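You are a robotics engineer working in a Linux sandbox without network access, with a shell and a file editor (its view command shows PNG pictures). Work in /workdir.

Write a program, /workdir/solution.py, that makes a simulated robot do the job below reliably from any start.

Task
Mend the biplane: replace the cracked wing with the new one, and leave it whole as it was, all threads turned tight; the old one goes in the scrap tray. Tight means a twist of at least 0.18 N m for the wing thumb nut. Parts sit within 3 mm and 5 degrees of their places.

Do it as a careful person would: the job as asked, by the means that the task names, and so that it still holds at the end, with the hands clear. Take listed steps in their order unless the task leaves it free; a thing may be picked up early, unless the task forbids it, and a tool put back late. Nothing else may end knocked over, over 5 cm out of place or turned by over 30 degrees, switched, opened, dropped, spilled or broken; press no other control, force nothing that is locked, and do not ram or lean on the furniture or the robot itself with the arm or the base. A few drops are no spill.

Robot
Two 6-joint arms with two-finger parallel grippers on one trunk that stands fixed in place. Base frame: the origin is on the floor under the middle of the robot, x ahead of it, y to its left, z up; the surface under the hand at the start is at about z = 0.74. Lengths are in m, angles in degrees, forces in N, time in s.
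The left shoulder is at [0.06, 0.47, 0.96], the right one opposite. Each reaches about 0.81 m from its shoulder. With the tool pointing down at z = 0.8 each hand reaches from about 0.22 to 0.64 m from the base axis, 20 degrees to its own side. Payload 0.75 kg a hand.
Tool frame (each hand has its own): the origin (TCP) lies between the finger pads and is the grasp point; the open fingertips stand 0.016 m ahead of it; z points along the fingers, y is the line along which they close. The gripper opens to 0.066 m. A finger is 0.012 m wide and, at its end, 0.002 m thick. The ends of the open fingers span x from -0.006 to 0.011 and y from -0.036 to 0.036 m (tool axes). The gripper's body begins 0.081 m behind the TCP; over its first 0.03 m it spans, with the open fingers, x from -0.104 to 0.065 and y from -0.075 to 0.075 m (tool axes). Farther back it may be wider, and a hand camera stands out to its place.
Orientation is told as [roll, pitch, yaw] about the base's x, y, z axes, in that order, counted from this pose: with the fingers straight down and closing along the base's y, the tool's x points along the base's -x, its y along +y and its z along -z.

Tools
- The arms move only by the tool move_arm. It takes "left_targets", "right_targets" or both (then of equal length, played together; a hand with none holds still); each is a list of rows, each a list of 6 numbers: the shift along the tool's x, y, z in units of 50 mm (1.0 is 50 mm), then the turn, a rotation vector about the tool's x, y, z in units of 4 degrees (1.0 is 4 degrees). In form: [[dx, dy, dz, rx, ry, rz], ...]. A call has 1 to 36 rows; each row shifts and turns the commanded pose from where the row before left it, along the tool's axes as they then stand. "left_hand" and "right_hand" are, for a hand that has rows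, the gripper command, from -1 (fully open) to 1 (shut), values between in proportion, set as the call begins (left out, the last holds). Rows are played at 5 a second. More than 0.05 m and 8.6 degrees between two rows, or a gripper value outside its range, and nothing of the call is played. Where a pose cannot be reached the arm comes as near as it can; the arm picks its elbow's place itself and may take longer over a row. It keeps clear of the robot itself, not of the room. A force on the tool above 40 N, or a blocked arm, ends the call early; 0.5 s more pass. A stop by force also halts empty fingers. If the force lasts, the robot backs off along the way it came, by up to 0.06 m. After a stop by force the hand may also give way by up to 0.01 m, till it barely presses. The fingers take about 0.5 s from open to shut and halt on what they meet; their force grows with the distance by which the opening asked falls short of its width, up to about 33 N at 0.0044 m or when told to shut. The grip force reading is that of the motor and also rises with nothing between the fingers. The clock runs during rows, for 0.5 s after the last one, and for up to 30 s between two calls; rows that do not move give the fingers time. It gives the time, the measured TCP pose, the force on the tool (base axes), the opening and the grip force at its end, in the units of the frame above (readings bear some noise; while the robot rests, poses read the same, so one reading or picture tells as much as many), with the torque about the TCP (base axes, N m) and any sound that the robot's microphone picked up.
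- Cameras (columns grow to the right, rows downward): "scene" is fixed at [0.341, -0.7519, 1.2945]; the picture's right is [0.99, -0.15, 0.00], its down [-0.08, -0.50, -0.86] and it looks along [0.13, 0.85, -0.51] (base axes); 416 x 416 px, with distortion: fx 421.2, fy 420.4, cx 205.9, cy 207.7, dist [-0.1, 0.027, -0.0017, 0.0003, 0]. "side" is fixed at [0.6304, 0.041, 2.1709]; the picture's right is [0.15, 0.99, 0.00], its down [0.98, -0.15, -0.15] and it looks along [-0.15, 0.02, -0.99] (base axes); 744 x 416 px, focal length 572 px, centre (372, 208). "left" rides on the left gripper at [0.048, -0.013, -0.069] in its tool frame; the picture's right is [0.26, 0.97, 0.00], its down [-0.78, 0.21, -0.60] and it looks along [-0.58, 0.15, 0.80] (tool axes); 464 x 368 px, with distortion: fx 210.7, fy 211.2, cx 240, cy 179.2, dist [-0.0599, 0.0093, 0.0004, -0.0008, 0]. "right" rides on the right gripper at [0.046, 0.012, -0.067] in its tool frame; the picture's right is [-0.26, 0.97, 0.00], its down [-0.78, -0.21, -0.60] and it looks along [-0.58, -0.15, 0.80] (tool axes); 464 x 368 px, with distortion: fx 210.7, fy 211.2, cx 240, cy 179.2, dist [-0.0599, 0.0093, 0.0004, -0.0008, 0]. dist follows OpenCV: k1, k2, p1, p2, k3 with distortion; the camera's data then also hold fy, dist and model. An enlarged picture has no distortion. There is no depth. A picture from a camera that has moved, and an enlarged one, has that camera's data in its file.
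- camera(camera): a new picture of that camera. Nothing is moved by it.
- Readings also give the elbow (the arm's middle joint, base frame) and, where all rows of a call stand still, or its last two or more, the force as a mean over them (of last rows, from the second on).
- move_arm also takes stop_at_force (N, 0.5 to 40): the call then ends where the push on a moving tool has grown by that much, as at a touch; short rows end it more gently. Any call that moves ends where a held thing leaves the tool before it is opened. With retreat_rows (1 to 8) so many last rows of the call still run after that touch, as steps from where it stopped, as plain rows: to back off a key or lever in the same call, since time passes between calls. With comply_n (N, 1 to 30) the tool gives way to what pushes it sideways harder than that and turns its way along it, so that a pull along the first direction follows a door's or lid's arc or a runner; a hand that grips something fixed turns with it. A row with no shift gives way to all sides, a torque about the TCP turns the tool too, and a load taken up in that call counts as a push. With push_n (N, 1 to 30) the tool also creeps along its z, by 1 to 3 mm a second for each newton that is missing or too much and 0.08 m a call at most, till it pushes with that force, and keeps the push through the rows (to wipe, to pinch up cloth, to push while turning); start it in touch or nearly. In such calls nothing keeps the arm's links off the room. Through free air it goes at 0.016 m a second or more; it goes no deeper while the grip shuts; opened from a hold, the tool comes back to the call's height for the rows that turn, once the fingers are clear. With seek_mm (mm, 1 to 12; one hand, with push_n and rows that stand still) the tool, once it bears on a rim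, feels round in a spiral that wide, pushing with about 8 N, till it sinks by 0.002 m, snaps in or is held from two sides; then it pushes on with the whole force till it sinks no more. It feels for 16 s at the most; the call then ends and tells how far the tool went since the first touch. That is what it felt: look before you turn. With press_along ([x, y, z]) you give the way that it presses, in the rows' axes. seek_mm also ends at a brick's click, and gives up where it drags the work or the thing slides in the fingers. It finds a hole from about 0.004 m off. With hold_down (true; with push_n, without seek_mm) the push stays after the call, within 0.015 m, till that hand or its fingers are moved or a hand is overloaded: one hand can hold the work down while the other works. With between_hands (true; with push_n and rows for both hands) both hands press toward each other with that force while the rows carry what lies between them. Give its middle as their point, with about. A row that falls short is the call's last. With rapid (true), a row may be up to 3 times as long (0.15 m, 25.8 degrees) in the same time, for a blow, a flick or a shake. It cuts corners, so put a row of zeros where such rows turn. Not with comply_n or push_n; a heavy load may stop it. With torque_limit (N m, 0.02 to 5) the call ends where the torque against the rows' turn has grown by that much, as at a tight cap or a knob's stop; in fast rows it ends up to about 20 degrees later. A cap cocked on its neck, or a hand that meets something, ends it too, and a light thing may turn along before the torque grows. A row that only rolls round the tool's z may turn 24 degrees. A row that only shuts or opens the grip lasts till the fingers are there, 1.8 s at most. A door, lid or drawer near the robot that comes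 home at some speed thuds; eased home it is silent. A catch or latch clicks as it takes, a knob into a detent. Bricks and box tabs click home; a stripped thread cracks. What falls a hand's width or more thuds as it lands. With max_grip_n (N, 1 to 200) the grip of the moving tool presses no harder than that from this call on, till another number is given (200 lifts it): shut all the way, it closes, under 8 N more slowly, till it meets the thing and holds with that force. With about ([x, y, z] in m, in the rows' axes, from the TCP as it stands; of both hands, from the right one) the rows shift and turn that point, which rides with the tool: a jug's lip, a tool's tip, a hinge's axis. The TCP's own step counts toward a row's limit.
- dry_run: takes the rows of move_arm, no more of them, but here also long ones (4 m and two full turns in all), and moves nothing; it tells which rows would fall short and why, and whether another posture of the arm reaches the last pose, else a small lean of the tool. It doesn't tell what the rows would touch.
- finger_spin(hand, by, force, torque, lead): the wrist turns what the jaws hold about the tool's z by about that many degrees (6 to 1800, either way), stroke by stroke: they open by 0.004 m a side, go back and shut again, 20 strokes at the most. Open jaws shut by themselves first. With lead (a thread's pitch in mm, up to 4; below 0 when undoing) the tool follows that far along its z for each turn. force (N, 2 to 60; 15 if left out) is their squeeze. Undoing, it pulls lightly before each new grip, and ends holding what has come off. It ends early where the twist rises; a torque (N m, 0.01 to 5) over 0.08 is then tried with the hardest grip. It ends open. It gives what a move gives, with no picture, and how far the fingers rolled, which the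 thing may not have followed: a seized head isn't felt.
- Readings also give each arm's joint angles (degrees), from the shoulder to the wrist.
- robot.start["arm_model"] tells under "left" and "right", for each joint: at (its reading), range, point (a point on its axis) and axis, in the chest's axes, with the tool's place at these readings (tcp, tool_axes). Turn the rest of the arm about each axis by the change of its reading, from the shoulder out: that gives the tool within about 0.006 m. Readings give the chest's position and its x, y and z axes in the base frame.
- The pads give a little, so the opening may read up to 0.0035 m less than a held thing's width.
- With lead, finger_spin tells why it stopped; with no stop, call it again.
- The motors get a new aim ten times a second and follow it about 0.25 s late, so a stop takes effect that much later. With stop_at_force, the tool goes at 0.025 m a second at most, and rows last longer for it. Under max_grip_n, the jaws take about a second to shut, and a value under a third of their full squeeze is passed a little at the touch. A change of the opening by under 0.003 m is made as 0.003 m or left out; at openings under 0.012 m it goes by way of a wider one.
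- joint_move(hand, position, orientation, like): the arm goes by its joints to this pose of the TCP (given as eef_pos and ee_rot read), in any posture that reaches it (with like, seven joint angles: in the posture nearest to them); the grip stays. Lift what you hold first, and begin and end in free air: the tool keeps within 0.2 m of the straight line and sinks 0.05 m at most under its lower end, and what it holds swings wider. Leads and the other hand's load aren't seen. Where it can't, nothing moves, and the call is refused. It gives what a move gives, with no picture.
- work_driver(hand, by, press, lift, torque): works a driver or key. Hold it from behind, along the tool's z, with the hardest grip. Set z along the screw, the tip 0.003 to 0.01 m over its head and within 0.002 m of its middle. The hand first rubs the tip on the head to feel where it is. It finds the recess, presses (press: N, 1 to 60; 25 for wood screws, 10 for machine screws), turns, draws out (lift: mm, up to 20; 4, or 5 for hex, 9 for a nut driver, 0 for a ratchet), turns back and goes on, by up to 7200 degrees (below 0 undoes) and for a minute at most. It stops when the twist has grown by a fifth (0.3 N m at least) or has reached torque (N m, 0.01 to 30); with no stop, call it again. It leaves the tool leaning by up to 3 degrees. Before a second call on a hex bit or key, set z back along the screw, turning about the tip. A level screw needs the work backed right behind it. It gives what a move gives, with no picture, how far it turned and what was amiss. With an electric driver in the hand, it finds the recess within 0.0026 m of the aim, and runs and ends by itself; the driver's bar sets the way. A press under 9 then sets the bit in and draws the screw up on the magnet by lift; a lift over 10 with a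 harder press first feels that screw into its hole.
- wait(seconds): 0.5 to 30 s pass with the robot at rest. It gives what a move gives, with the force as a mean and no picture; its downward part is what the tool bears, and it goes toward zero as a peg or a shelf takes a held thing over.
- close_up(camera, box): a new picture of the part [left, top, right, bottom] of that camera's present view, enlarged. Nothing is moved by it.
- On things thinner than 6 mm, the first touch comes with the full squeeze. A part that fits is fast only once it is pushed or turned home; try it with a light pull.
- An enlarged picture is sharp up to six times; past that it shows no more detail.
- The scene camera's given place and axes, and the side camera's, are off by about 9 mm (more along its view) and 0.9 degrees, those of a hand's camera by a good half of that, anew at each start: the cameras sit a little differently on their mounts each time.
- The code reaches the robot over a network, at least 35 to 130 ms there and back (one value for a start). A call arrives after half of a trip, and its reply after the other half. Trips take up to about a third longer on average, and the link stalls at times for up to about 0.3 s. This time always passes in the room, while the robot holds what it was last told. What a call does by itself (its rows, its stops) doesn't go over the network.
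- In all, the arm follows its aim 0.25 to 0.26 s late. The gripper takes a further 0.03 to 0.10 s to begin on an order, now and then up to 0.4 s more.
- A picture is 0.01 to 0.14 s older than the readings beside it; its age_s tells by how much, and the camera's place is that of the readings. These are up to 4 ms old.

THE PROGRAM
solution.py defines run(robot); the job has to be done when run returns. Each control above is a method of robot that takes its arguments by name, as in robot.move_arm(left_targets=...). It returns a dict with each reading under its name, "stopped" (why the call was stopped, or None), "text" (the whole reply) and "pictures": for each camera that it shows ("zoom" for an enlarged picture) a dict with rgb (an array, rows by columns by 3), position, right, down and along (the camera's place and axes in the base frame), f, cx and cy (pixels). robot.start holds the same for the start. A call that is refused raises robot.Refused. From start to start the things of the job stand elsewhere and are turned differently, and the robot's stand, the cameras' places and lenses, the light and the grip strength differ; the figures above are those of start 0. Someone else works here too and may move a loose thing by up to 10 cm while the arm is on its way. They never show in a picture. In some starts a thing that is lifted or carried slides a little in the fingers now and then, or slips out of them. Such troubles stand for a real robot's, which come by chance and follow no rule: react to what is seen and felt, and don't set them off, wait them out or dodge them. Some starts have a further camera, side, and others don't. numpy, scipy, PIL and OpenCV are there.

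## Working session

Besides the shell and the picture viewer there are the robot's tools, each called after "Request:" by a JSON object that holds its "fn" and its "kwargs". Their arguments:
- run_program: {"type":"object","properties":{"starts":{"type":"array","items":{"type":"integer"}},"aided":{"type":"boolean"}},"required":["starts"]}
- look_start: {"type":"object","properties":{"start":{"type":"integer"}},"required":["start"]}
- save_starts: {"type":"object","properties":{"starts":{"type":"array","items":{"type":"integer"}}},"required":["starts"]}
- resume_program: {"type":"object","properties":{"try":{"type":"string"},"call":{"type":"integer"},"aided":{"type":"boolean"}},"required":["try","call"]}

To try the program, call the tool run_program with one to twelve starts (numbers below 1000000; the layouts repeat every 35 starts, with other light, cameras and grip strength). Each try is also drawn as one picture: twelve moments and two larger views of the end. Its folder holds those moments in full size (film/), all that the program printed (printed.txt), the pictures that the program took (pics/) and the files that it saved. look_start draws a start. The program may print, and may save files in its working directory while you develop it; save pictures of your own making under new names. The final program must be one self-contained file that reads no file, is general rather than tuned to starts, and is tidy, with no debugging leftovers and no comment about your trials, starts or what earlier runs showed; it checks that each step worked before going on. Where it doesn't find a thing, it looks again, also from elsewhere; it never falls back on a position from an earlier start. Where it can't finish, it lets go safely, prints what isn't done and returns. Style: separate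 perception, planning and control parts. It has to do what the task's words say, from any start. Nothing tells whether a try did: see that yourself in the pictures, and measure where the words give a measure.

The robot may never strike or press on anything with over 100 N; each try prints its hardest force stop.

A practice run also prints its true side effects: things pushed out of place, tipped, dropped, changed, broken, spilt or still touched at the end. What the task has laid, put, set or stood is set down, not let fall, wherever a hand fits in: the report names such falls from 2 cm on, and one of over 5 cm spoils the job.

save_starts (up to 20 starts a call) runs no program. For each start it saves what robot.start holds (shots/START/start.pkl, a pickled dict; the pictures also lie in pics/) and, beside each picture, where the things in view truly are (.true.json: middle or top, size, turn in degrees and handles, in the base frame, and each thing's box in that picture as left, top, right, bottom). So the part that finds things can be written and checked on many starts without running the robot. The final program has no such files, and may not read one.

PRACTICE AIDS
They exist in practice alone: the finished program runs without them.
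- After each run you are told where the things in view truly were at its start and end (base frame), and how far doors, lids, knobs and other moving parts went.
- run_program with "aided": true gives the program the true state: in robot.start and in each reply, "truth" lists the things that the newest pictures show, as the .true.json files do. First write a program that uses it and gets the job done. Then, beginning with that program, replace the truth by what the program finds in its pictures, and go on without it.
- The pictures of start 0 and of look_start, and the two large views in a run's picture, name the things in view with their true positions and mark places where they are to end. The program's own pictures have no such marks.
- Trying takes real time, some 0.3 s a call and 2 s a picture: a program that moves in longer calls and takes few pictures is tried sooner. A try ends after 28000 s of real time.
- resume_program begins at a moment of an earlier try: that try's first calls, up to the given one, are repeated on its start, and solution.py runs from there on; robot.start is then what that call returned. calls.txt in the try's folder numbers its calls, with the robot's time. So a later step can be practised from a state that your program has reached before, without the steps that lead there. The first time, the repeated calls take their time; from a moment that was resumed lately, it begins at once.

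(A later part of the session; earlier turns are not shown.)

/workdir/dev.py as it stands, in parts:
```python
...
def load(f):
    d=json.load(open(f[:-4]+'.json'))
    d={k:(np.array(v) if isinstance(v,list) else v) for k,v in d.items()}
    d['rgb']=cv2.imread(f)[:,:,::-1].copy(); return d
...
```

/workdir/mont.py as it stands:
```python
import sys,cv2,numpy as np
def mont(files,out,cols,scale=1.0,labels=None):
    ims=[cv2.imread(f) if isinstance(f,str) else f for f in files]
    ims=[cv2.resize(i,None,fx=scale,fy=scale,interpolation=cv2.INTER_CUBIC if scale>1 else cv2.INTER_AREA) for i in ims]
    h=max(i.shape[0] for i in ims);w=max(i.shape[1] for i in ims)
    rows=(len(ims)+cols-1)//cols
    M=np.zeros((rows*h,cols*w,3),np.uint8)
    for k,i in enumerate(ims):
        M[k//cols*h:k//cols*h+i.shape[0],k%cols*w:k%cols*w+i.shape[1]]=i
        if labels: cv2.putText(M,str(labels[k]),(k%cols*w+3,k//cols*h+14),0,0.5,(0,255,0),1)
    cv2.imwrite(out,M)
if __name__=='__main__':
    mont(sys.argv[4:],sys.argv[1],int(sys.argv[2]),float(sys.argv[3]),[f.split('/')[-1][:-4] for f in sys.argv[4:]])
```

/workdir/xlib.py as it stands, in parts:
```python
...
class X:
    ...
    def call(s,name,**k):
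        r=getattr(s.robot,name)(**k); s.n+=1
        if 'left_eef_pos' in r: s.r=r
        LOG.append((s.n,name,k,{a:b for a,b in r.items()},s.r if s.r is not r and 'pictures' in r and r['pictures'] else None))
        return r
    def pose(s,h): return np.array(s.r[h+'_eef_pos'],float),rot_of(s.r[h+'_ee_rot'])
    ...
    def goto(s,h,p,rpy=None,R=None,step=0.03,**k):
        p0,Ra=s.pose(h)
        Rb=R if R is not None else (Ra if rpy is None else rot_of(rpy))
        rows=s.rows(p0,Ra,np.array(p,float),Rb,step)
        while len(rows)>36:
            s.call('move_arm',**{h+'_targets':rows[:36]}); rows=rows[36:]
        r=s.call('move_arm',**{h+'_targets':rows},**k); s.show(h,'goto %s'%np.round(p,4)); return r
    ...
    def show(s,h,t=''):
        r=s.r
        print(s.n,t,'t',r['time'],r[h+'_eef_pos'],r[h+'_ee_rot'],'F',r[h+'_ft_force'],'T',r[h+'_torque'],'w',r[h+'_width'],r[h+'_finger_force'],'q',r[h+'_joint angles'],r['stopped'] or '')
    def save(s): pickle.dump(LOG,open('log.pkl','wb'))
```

View /workdir/tmp/a.png

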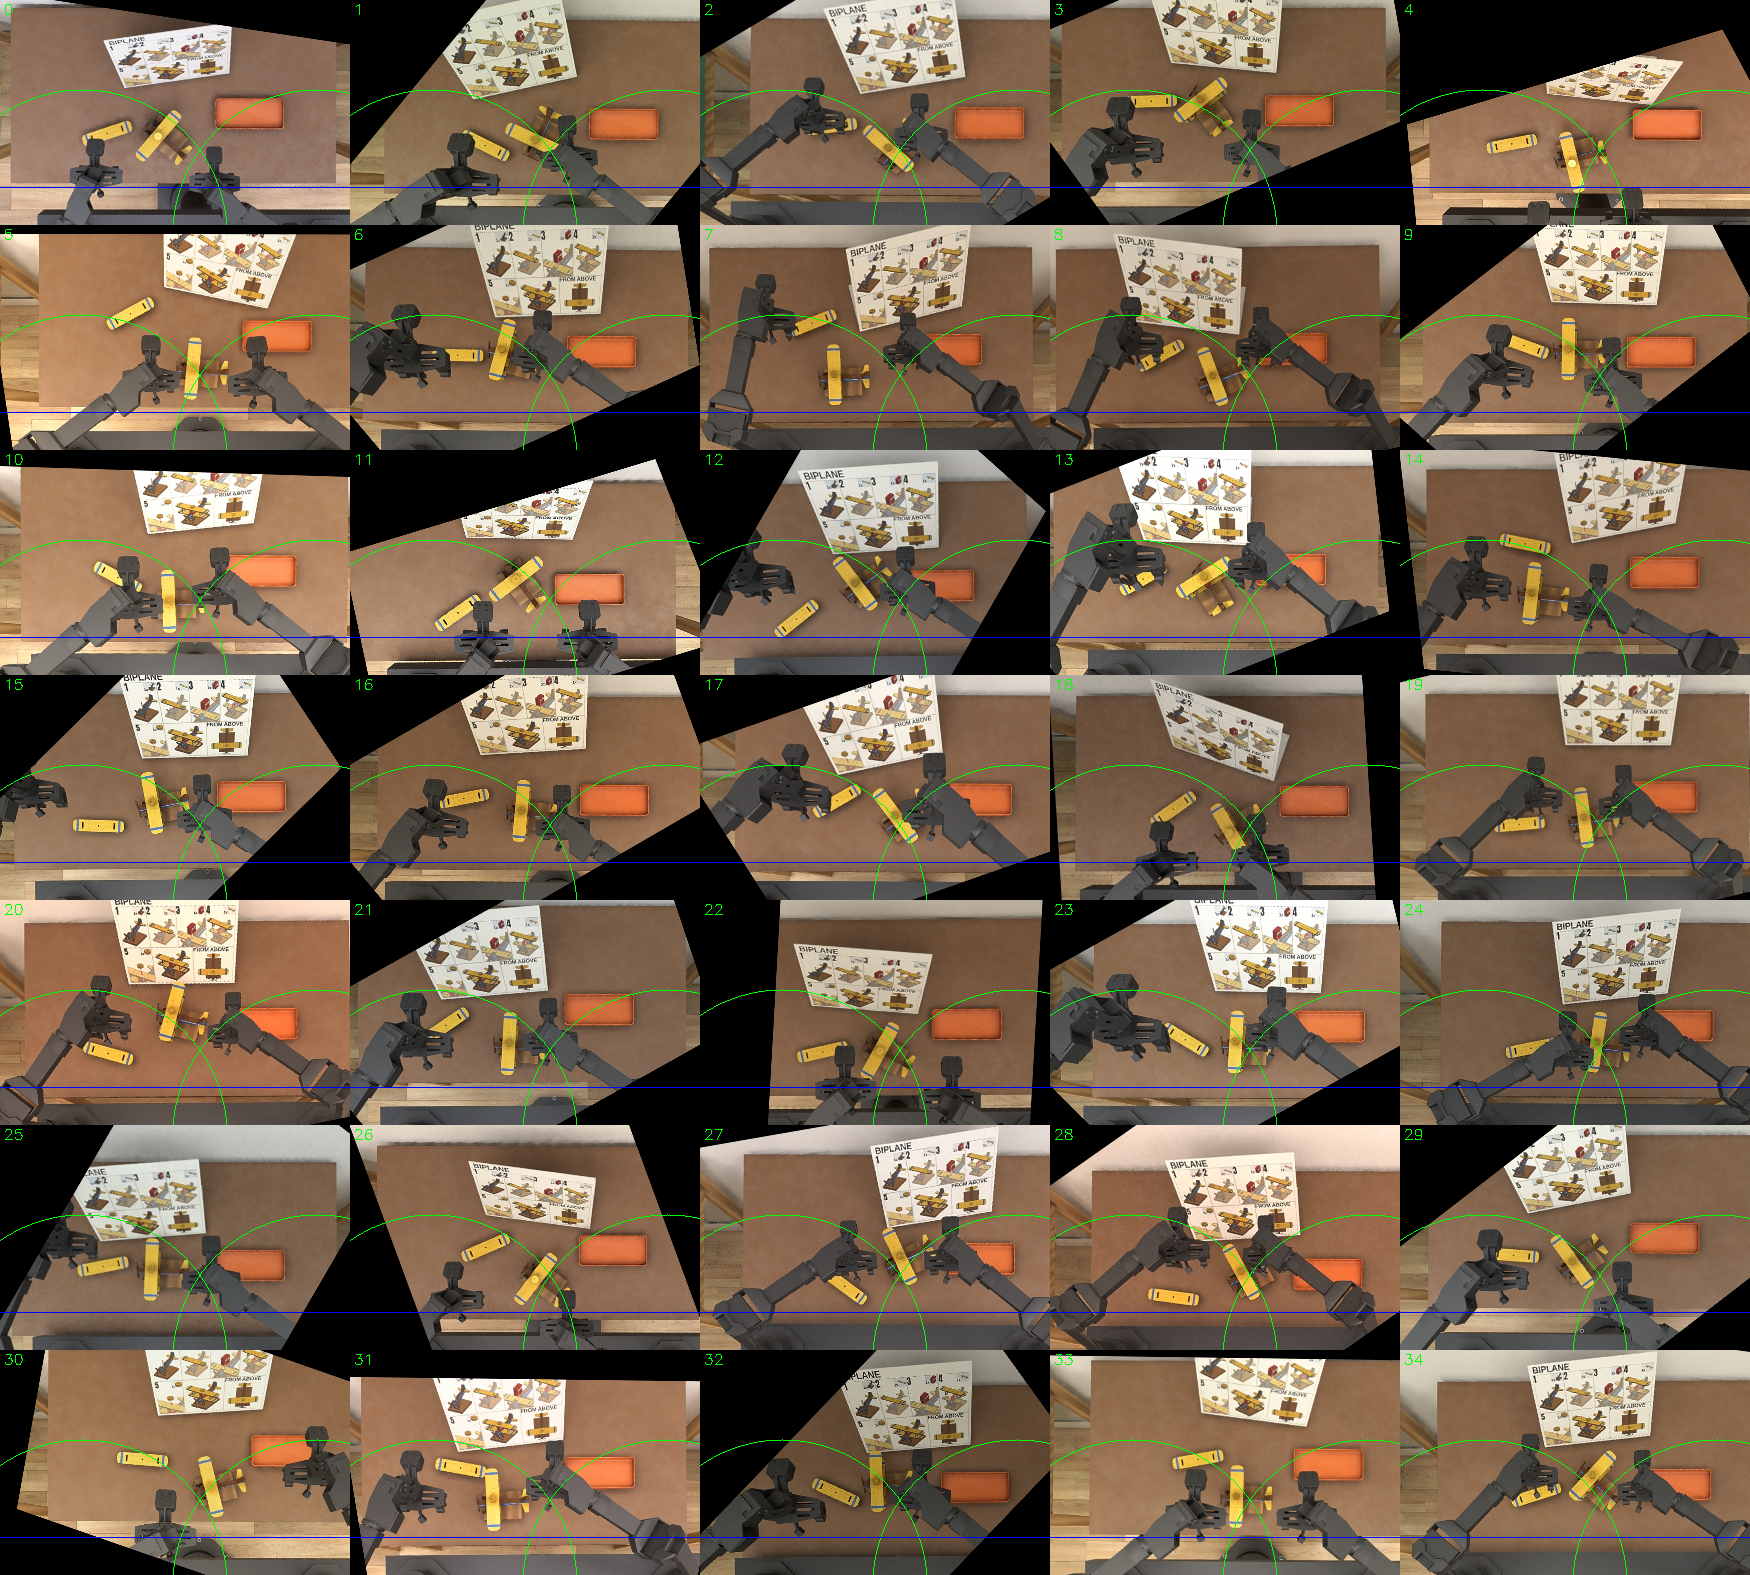

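```bash
cd /workdir; cat > vis0.py <<'E'
import numpy as np, cv2
from scipy.spatial.transform import Rotation as Rot
from scipy.ndimage import map_coordinates
def T(R=None,p=(0,0,0)):
    M=np.eye(4); M[:3,3]=p
    if R is not None: M[:3,:3]=R
    return M
def inv(M): return T(M[:3,:3].T,-M[:3,:3].T@M[:3,3])
def app(M,P): return np.asarray(P,float)@M[:3,:3].T+M[:3,3]
def rz(a): return Rot.from_euler('z',a,degrees=True).as_matrix()
def expm(v): return T(Rot.from_rotvec(v[3:]).as_matrix(),v[:3])
def logm(M): return np.r_[M[:3,3],Rot.from_matrix(M[:3,:3]).as_rotvec()]
class View:
    def __init__(s,p):
        s.rgb=p['rgb'].astype(np.float32); s.f=np.array([p['f'],p.get('fy',p['f'])]); s.c=np.array([p['cx'],p['cy']])+OFF
        s.dist=np.array(p.get('dist',np.zeros(5)),float)
        u,_,v=np.linalg.svd(np.array([p['right'],p['down'],p['along']]).T)
        s.pose=T(u@v,p['position']); s.h,s.w=s.rgb.shape[:2]; s.blur={}
    def project(s,Q):
        z=np.maximum(Q[...,2],1e-3); x=Q[...,0]/z; y=Q[...,1]/z
        k1,k2,p1,p2,k3=s.dist; r=np.minimum(x*x+y*y,2.5); g=1+r*(k1+r*(k2+r*k3))
        return np.stack([x*g+2*p1*x*y+p2*(r+2*x*x),y*g+p1*(r+2*y*y)+2*p2*x*y],-1)*s.f+s.c
    def sample(s,uv,sig):
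        if sig not in s.blur: s.blur[sig]=cv2.GaussianBlur(s.rgb,(0,0),sig)
        im=s.blur[sig]
        return np.stack([map_coordinates(im[...,c],[uv[...,1],uv[...,0]],order=1,mode='nearest') for c in range(3)],-1)
OFF=-0.5
GREEN=(0.3,0.7,0);RED=(1,0,0)
def seg(a,b,side,col,step=0.002,trim=0.0008,tag=0):
    a=np.array(a,float);b=np.array(b,float);L=np.linalg.norm(b-a);n=max(1,int(round((L-2*trim)/step)))
    t=(b-a)/L;k=trim+(np.arange(n)+.5)/n*(L-2*trim)
    side=np.array(side,float);side=side-t*(side@t);side/=np.linalg.norm(side)
    return [np.r_[a+t*d,t,side,col,tag] for d in k]
def wing(half,slots,cr=0.02,nseg=3,s0=0.022,s1=0.0135,sx=0.062,sw=0.0034,sl=0.0125,hr=0.0033,hc=0.023):
    E=[]
    for a in(1,-1):
        for b in(1,-1):
            m=np.array([a,b,1])
            E+=seg((0,b*hc,0),(a*(half-s0),b*hc,0),(0,-b,0),GREEN,0.003,tag=1)
            an=np.linspace(0,np.pi/2,nseg+1)
            C=[np.array([half-cr+cr*np.cos(t),hc-cr+cr*np.sin(t),0])*m for t in an]
            for i in range(nseg-1): E+=seg(C[i],C[i+1],-C[i]+np.array([half-cr,hc-cr,0])*m,GREEN,tag=2+i)
        E+=seg((a*half,-hc+cr,0),(a*half,hc-cr,0),(-a,0,0),GREEN,tag=6)
        E+=seg((a*(half-s0),-.021,0),(a*(half-s0),.021,0),(-a,0,0),RED,tag=7)
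        E+=seg((a*(half-s1),-.02,0),(a*(half-s1),.02,0),(a,0,0),RED,tag=8)
        if slots:
            for b in(1,-1):
                E+=seg((a*(sx+b*sw),-sl,0),(a*(sx+b*sw),sl,0),(a*b,0,0),GREEN,tag=9+(b>0))
                E+=seg((a*sx-sw,b*sl,0),(a*sx+sw,b*sl,0),(0,b,0),GREEN,tag=11)
    if slots:
        for t in np.arange(16)*np.pi/8:
            c,s=np.cos(t),np.sin(t);E.append(np.r_[hr*c,hr*s,0,-s,c,0,c,s,0,GREEN,12])
    return np.array(E)
def measure(v,E,M,rng,sig,thr=4):
    Q=app(M,E[:,:3]);R=M[:3,:3];uv=v.project(Q)
    t=v.project(Q+1e-4*E[:,3:6]@R.T)-uv;n=np.c_[-t[:,1],t[:,0]];n/=np.linalg.norm(n,axis=1)[:,None]+1e-12
    n*=np.sign(((v.project(Q+1e-4*E[:,6:9]@R.T)-uv)*n).sum(1))[:,None]
    d=np.arange(-rng-1,rng+1.01,0.5)
    prof=(v.sample(uv[:,None]+d[None,:,None]*n[:,None],sig)*E[:,None,9:12]).sum(-1)
    g=(prof[:,2:]-prof[:,:-2]);d=d[1:-1]
    k=np.argmax(g[:,1:-1]*(1-0.3*(d[1:-1]/rng)**2),1)+1;i=np.arange(len(k))
    a,b,c=g[i,k-1],g[i,k],g[i,k+1]
    off=d[k]+0.25*np.clip((a-c)/np.minimum(a-2*b+c,-1e-6),-2,2)
    ins=(Q[:,2]>0.02)&(uv[:,0]>3)&(uv[:,1]>3)&(uv[:,0]<v.w-4)&(uv[:,1]<v.h-4)
    return uv+off[:,None]*n,n,ins&(b>thr)&(b>=a)&(b>=c),ins
def fit(v,E,M,sched=((14,2),(8,1.5),(4,1),(2.5,.7),(2,.7))):
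    for rng,sig in sched:
        q,n,ok,ins=measure(v,E,M,rng,sig)
        for it in range(6):
            res=lambda d:((v.project(app(M@expm(d),E[:,:3]))-q)*n).sum(1)
            r=res(np.zeros(6));J=np.stack([(res(np.eye(6)[i]*1e-6)-r)/1e-6 for i in range(6)],1)
            w=ok/(1+(r/max(rng*0.5**it*0.5,0.3))**2)
            H=J.T@(J*w[:,None])+np.diag([1e2]*3+[10]*3)
            M=M@expm(-np.linalg.solve(H,J.T@(w*r)))
    return M,r,ok,ins,H,q
def coarse(v,E,M,rng=0.03):
    best=None
    im=cv2.GaussianBlur(v.rgb,(0,0),3*v.f[0]/300)
    for yaw in range(-6,7,2):
        A=M@T(rz(yaw))
        g=np.arange(-rng,rng,0.002);D=np.array([(x,y,0) for x in g for y in g]);P=E[::3]
        val=0
        for sg in(1,-1):
            uv=np.rint(v.project(app(A,P[None,:,:3]+D[:,None]+sg*0.002*P[None,:,6:9]))).astype(int)
            val=val+sg*(im[np.clip(uv[...,1],0,v.h-1),np.clip(uv[...,0],0,v.w-1)]*P[:,9:12]).sum(-1)
        sc=np.clip(val,-30,40).sum(1);k=np.argmax(sc)
        if best is None or sc[k]>best[0]: best=(sc[k],A@T(None,D[k]))
    return best[1]
E
cat > t1.py <<'E'
from vis0 import *
from dev import load
import glob,pickle
np.set_printoptions(precision=2,suppress=True,linewidth=160)
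out=[]
for f in sorted(glob.glob('runs/004_start0/pics/*.png')):
    n=int(f.split('/')[-1][:3])
    if n==0: continue
    v=View(load(f))
    if n<100: E=wing(.1,1);W=T(rz(-72),(0.472,0.361,0.76))
    else: E=wing(.112,0);W=T(rz(140),(0.473,0.152,0.846))
    M=coarse(v,E,inv(v.pose)@W)
    M,r,ok,ins,H,q=fit(v,E,M)
    g=ok&(abs(r)<1)
    Ct=W@inv(M)
    e=np.r_[(Ct[:3,3]-v.pose[:3,3])*1000,np.degrees(Rot.from_matrix(Ct[:3,:3]@v.pose[:3,:3].T).as_rotvec())]
    print(f[-12:],g.sum(),ins.sum(),'rms %.2f'%r[g].std(),e,'|',np.array([np.median(r[ok&(E[:,12]==t)])/v.f[0]*M[2,3]*1000 if (ok&(E[:,12]==t)).any() else 0 for t in (1,2,3,6,7,8,9,10,11,12)]))
E
python3 t1.py
```

```text
074_left.png 242 290 rms 0.22 [ 6.84  7.    0.5   0.83  2.68 -2.54] | [ 0.04  1.35  0.    0.11 -0.17  0.03  0.14 -0.04  0.29  0.08]
075_zoom.png 239 282 rms 0.30 [ 7.39  6.91  0.45  0.83  2.82 -2.54] | [ 0.01  0.74  0.    0.06 -0.32 -0.01  0.05 -0.02  0.16 -0.03]
080_left.png 237 290 rms 0.24 [ 5.7   6.8   0.61  0.79  2.67 -2.66] | [ 0.02  1.14  1.62  0.23 -0.3  -0.    0.16  0.01  0.21  0.08]
081_zoom.png 212 253 rms 0.31 [ 6.09  7.04  0.64  0.7   2.8  -2.65] | [ 0.01  0.43  0.    0.05 -0.29  0.02  0.07 -0.07  0.15 -0.06]
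085_left.png 170 290 rms 0.22 [ 8.91  5.93  1.43 -0.07  3.32 -2.71] | [ 0.04  1.06  1.37 -0.23 -0.18 -0.09  0.12  0.03  0.26  0.21]
086_zoom.png 161 253 rms 0.26 [ 9.74  6.95  1.45 -0.39  3.57 -2.71] | [ 0.02  0.75  0.    0.   -0.25 -0.14  0.05  0.01  0.12 -0.02]
091_left.png 198 227 rms 0.17 [ 7.11  2.72 -0.01  0.54  2.64 -2.61] | [ 0.06  0.66  1.6   0.12 -0.08  0.    0.06  0.06  0.24  0.08]
092_zoom.png 169 179 rms 0.18 [ 8.84  2.74  0.1   0.52  3.17 -2.62] | [ 0.02  0.    0.    0.   -0.1   0.   -0.01 -0.01  0.15 -0.04]
097_left.png 165 187 rms 0.19 [-0.6   2.28 -4.35  2.    2.21 -2.65] | [ 0.02  0.76  1.69  0.26 -0.08 -0.01  0.13  0.09  0.26  0.06]
098_zoom.png 160 181 rms 0.22 [-0.54  2.97 -3.84  1.72  2.19 -2.64] | [ 0.01  0.75  0.    0.   -0.19 -0.02  0.05  0.    0.11 -0.04]
104_left.png 186 230 rms 0.18 [ 6.04  7.41 -1.33  2.16  1.71 -1.38] | [ 0.    1.19  1.69  0.2  -0.09 -0.06  0.    0.    0.    0.  ]
105_zoom.png 142 169 rms 0.18 [ 1.38  6.72 -3.59  2.77  0.54 -1.46] | [-0.    0.46  0.    0.13 -0.08 -0.08  0.    0.    0.    0.  ]
109_left.png 189 230 rms 0.21 [ 4.96  7.75 -1.4   2.    1.58 -1.54] | [ 0.    1.01  1.39  0.17 -0.16 -0.08  0.    0.    0.    0.  ]
110_zoom.png 114 125 rms 0.15 [ 3.75  8.15 -2.11  2.11  1.3  -1.56] | [ 0.    0.    0.    0.   -0.01 -0.2   0.    0.    0.    0.  ]
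115_left.png 138 158 rms 0.20 [ 8.43  4.29  0.52  1.67  1.78 -1.55] | [-0.    0.61  1.16  0.04 -0.    0.01  0.    0.    0.    0.  ]
116_zoom.png 77 80 rms 0.12 [16.03 -2.92  0.57  1.78  1.52 -1.56] | [0. 0. 0. 0. 0. 0. 0. 0. 0. 0.]
121_left.png 175 230 rms 0.24 [ 3.45  0.79  0.43  2.41  1.52 -1.5 ] | [ 0.01  1.06  1.47  0.26 -0.2  -0.09  0.    0.    0.    0.  ]
122_zoom.png 79 145 rms 0.13 [ 44.33 -10.62 -17.8   -4.44   7.29  -1.75] | [-0.    0.    0.14  0.   -0.01  0.    0.    0.    0.    0.  ]
```

```bash
cd /workdir; cat > t2.py <<'E'
from vis0 import *
from dev import load
from mont import mont
def rect(v,M,xr,yr,res,z=0):
    xs=np.arange(xr[0],xr[1],res);ys=np.arange(yr[1],yr[0],-res);X,Y=np.meshgrid(xs,ys)
    uv=v.project(app(M,np.stack([X,Y,0*X+z],-1))).astype(np.float32)
    im=np.clip(cv2.remap(v.rgb,uv[...,0],uv[...,1],cv2.INTER_CUBIC),0,255).astype(np.uint8)[:,:,::-1].copy()
    st=5 if res<=0.00012 else 10
    for a in np.arange(np.ceil(xr[0]*1000/st)*st,xr[1]*1000,st):
        u=int(round((a/1000-xr[0])/res));cv2.putText(im,str(int(a)),(u,12),0,.35,(0,255,0))
        for b in np.arange(np.ceil(yr[0]*1000/st)*st,yr[1]*1000,st):
            w=int(round((yr[1]-b/1000)/res));cv2.circle(im,(u,w),1,(0,255,0),-1);cv2.putText(im,str(int(b)),(0,w),0,.35,(0,255,0))
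    return im
if __name__=='__main__':
  o=[]
  for f in('081_zoom','105_zoom'):
    v=View(load(f'runs/004_start0/pics/{f}.png'))
    if f[0]=='0': E=wing(.1,1);W=T(rz(-72),(0.472,0.361,0.76));xr=(-.105,-.05)
    else: E=wing(.112,0);W=T(rz(140),(0.473,0.152,0.846));xr=(.062,.117)
    M=fit(v,E,coarse(v,E,inv(v.pose)@W))[0]
    o.append(rect(v,M,xr,(-.03,.03),0.0001))
  o.append(rect(v,M,(-.027,.028),(-.03,.03),0.0001,0.013))
  mont(o,'tmp/a.png',3)
E
python3 t2.py
```

```text
(no output)
```

View /workdir/tmp/a.png

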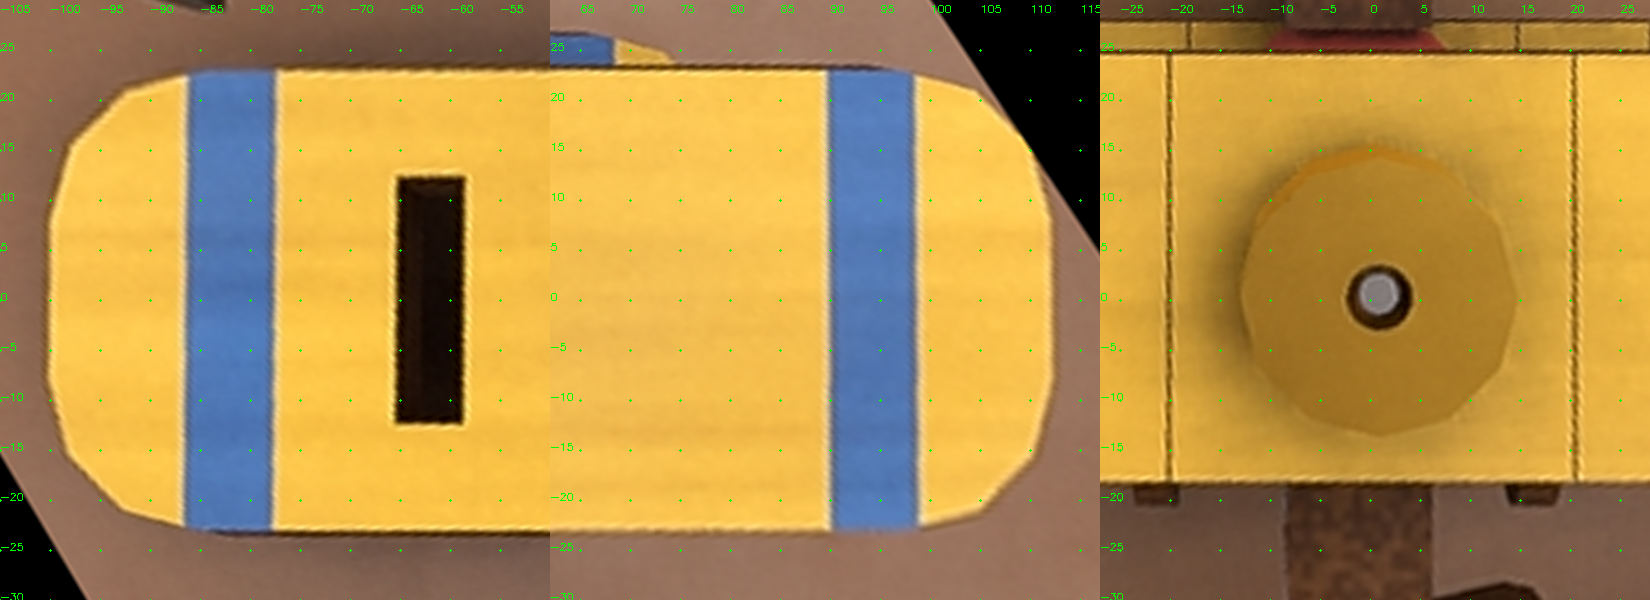

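```bash
cd /workdir; sed -i 's/cr=0.02,nseg=3,s0=0.022,s1=0.0135,sx=0.062,sw=0.0034,sl=0.0125,hr=0.0033/cr=0.015,nseg=3,s0=0.022,s1=0.0135,sx=0.062,sw=0.0034,sl=0.0124,hr=0.0033/' vis0.py; python3 t1.py; sed -i 's/^OFF=-0.5/OFF=0/' vis0.py;python3 t1.py | cut -c1-90;  sed -i 's/^OFF=0/OFF=-0.5/' vis0.py; cat runs/004_start0/pics/075_zoom.json
```

```text
074_left.png 273 292 rms 0.20 [ 6.5   7.07  0.31  0.82  2.58 -2.55] | [ 0.03  0.14  0.05  0.13 -0.21  0.05  0.12  0.01  0.13  0.08]
075_zoom.png 261 280 rms 0.30 [ 6.8   6.87  0.27  0.85  2.66 -2.54] | [ 0.01  0.08  0.05  0.09 -0.35  0.02  0.04 -0.    0.02 -0.02]
080_left.png 270 292 rms 0.23 [ 5.3   6.53  0.39  0.89  2.53 -2.64] | [ 0.02  0.07  0.09  0.1  -0.33  0.03  0.12  0.05  0.14  0.08]
081_zoom.png 217 254 rms 0.26 [ 5.51  6.77  0.37  0.8   2.6  -2.64] | [ 0.01  0.01  0.03  0.02 -0.39  0.03  0.02 -0.01  0.02 -0.05]
085_left.png 193 292 rms 0.22 [ 7.07  5.99  1.23 -0.05  2.75 -2.71] | [ 0.05  0.09  0.19  0.01 -0.31 -0.02  0.13  0.12  0.1   0.17]
086_zoom.png 165 254 rms 0.23 [ 8.9   7.07  1.41 -0.41  3.31 -2.71] | [ 0.02  0.02  0.06  0.05 -0.33 -0.04  0.05  0.03  0.05 -0.02]
091_left.png 212 228 rms 0.16 [ 7.12  2.53  0.06  0.61  2.65 -2.6 ] | [ 0.06  0.27  0.15  0.07 -0.11  0.03  0.04  0.07  0.07  0.07]
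092_zoom.png 170 179 rms 0.16 [ 9.    2.94  0.03  0.45  3.23 -2.62] | [ 0.01  0.    0.    0.   -0.11  0.   -0.01 -0.02  0.02 -0.03]
097_left.png 176 188 rms 0.18 [-0.82  2.72 -4.2   1.87  2.13 -2.64] | [ 0.01  0.28  0.19  0.3  -0.13  0.05  0.12  0.1   0.19  0.08]
098_zoom.png 162 178 rms 0.21 [-0.17  3.2  -3.9   1.65  2.32 -2.64] | [ 0.01  0.05  0.05  0.   -0.19 -0.01  0.05  0.01  0.04 -0.04]
104_left.png 224 232 rms 0.18 [ 5.33  7.15 -1.6   2.27  1.5  -1.39] | [ 0.    0.15  0.12  0.14 -0.16  0.    0.    0.    0.    0.  ]
105_zoom.png 156 165 rms 0.19 [ 1.42  7.5  -3.32  2.53  0.57 -1.48] | [-0.01  0.08  0.05  0.06 -0.12 -0.06  0.    0.    0.    0.  ]
109_left.png 215 232 rms 0.25 [ 4.45  7.29 -1.73  2.21  1.38 -1.53] | [ 0.01  0.18  0.09  0.18 -0.29  0.    0.    0.    0.    0.  ]
110_zoom.png 114 124 rms 0.18 [ 4.17  8.54 -1.81  1.92  1.44 -1.57] | [-0.    0.    0.17  0.   -0.03 -0.18  0.    0.    0.    0.  ]
115_left.png 144 159 rms 0.14 [ 8.32  4.11  0.5   1.73  1.73 -1.55] | [ 0.    0.    0.06  0.06 -0.01 -0.    0.    0.    0.    0.  ]
116_zoom.png 73 79 rms 0.13 [14.27 -3.04  0.48  2.18  1.25 -1.54] | [-0.  0.  0.  0.  0.  0.  0.  0.  0.  0.]
121_left.png 193 232 rms 0.22 [ 3.65  1.26  0.11  2.22  1.62 -1.5 ] | [ 0.01  0.12  0.19  0.21 -0.25 -0.01  0.    0.    0.    0.  ]
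122_zoom.png 86 114 rms 0.11 [ 4.99  0.83 -0.5   2.13  1.92 -1.54] | [-0.  0.  0.  0.  0.  0.  0.  0.  0.  0.]
074_left.png 277 292 rms 0.20 [ 6.5   7.56  0.6   0.85  2.55 -2.55] | [ 0.02  0.12  0.04  
075_zoom.png 262 280 rms 0.31 [ 6.34  6.99  0.36  0.9   2.53 -2.55] | [ 0.01  0.08  0.03  
080_left.png 264 292 rms 0.23 [ 5.07  6.84  0.59  0.95  2.43 -2.65] | [ 0.03  0.07  0.1   
081_zoom.png 217 254 rms 0.27 [ 5.41  6.9   0.49  0.83  2.56 -2.64] | [ 0.01 -0.    0.02  
085_left.png 194 292 rms 0.22 [ 6.73  6.24  1.43  0.06  2.59 -2.72] | [ 0.05  0.11  0.2   
086_zoom.png 163 254 rms 0.24 [ 8.61  7.17  1.47 -0.35  3.2  -2.72] | [ 0.02  0.02  0.06  
091_left.png 211 228 rms 0.17 [ 7.04  2.51  0.25  0.58  2.47 -2.52] | [ 0.06  0.28  0.16  
092_zoom.png 173 179 rms 0.17 [ 9.41  2.94  0.22  0.43  3.28 -2.58] | [ 0.02  0.    0.    
097_left.png 176 188 rms 0.18 [-0.84  2.63 -4.03  1.92  2.27 -2.56] | [ 0.02  0.28  0.2   
098_zoom.png 163 178 rms 0.21 [-0.06  3.21 -3.81  1.67  2.43 -2.59] | [ 0.    0.05  0.05  
104_left.png 221 232 rms 0.18 [ 5.03  7.33 -1.35  2.36  1.48 -1.39] | [ 0.    0.17  0.12  
105_zoom.png 153 165 rms 0.19 [ 0.86  7.31 -3.38  2.68  0.45 -1.48] | [-0.01  0.09  0.07  
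109_left.png 214 232 rms 0.24 [ 4.31  7.63 -1.46  2.22  1.4  -1.54] | [ 0.    0.18  0.08  
110_zoom.png 113 124 rms 0.17 [ 3.98  8.74 -1.58  1.9   1.41 -1.59] | [ 0.    0.    0.12  
115_left.png 147 159 rms 0.15 [ 8.35  4.03  0.68  1.81  1.6  -1.46] | [-0.    0.    0.08  
116_zoom.png 74 80 rms 0.13 [16.6  -4.6   0.61  2.14  1.29 -1.5 ] | [0. 0. 0. 0. 0. 0. 0. 
121_left.png 189 232 rms 0.22 [ 3.68  1.24  0.21  2.09  1.6  -1.49] | [ 0.01  0.11  0.16  
122_zoom.png 91 114 rms 0.14 [ 5.29  0.72 -0.48  2.07  1.98 -1.55] | [-0.    0.    0.    0
{"position": [0.4317, 0.3342, 0.9701], "right": [-0.5438, 0.8393, 0.0008], "down": [0.6746, 0.4364, 0.5954], "along": [0.4993, 0.3243, -0.8034], "f": 397.2, "cx": 231.3, "cy": 361.3, "age_s": 0.02}
```

```bash
cd /workdir; sed -i 's/s0=0.022,s1=0.0135/s0=0.0217,s1=0.0135/' vis0.py; cat > e.py <<'E'
def run(robot):
    x=X(robot)
    for h,sg in(('left',1),('right',-1)):
        x.goto(h,[0.42,0.60*sg if h=='left' else -0.4,0.95],[0,30,0])
        for g in(-1,-0.4,0.2,1,-1):
            x.call('move_arm',**{h+'_targets':[[0]*6]*3,h+'_hand':g});x.show(h)
            x.call('camera',camera=h)
            x.call('close_up',camera=h,box=[130,70,350,230])
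    x.save()
E
cat xlib.py e.py > solution.py
```

```text
(no output)
```

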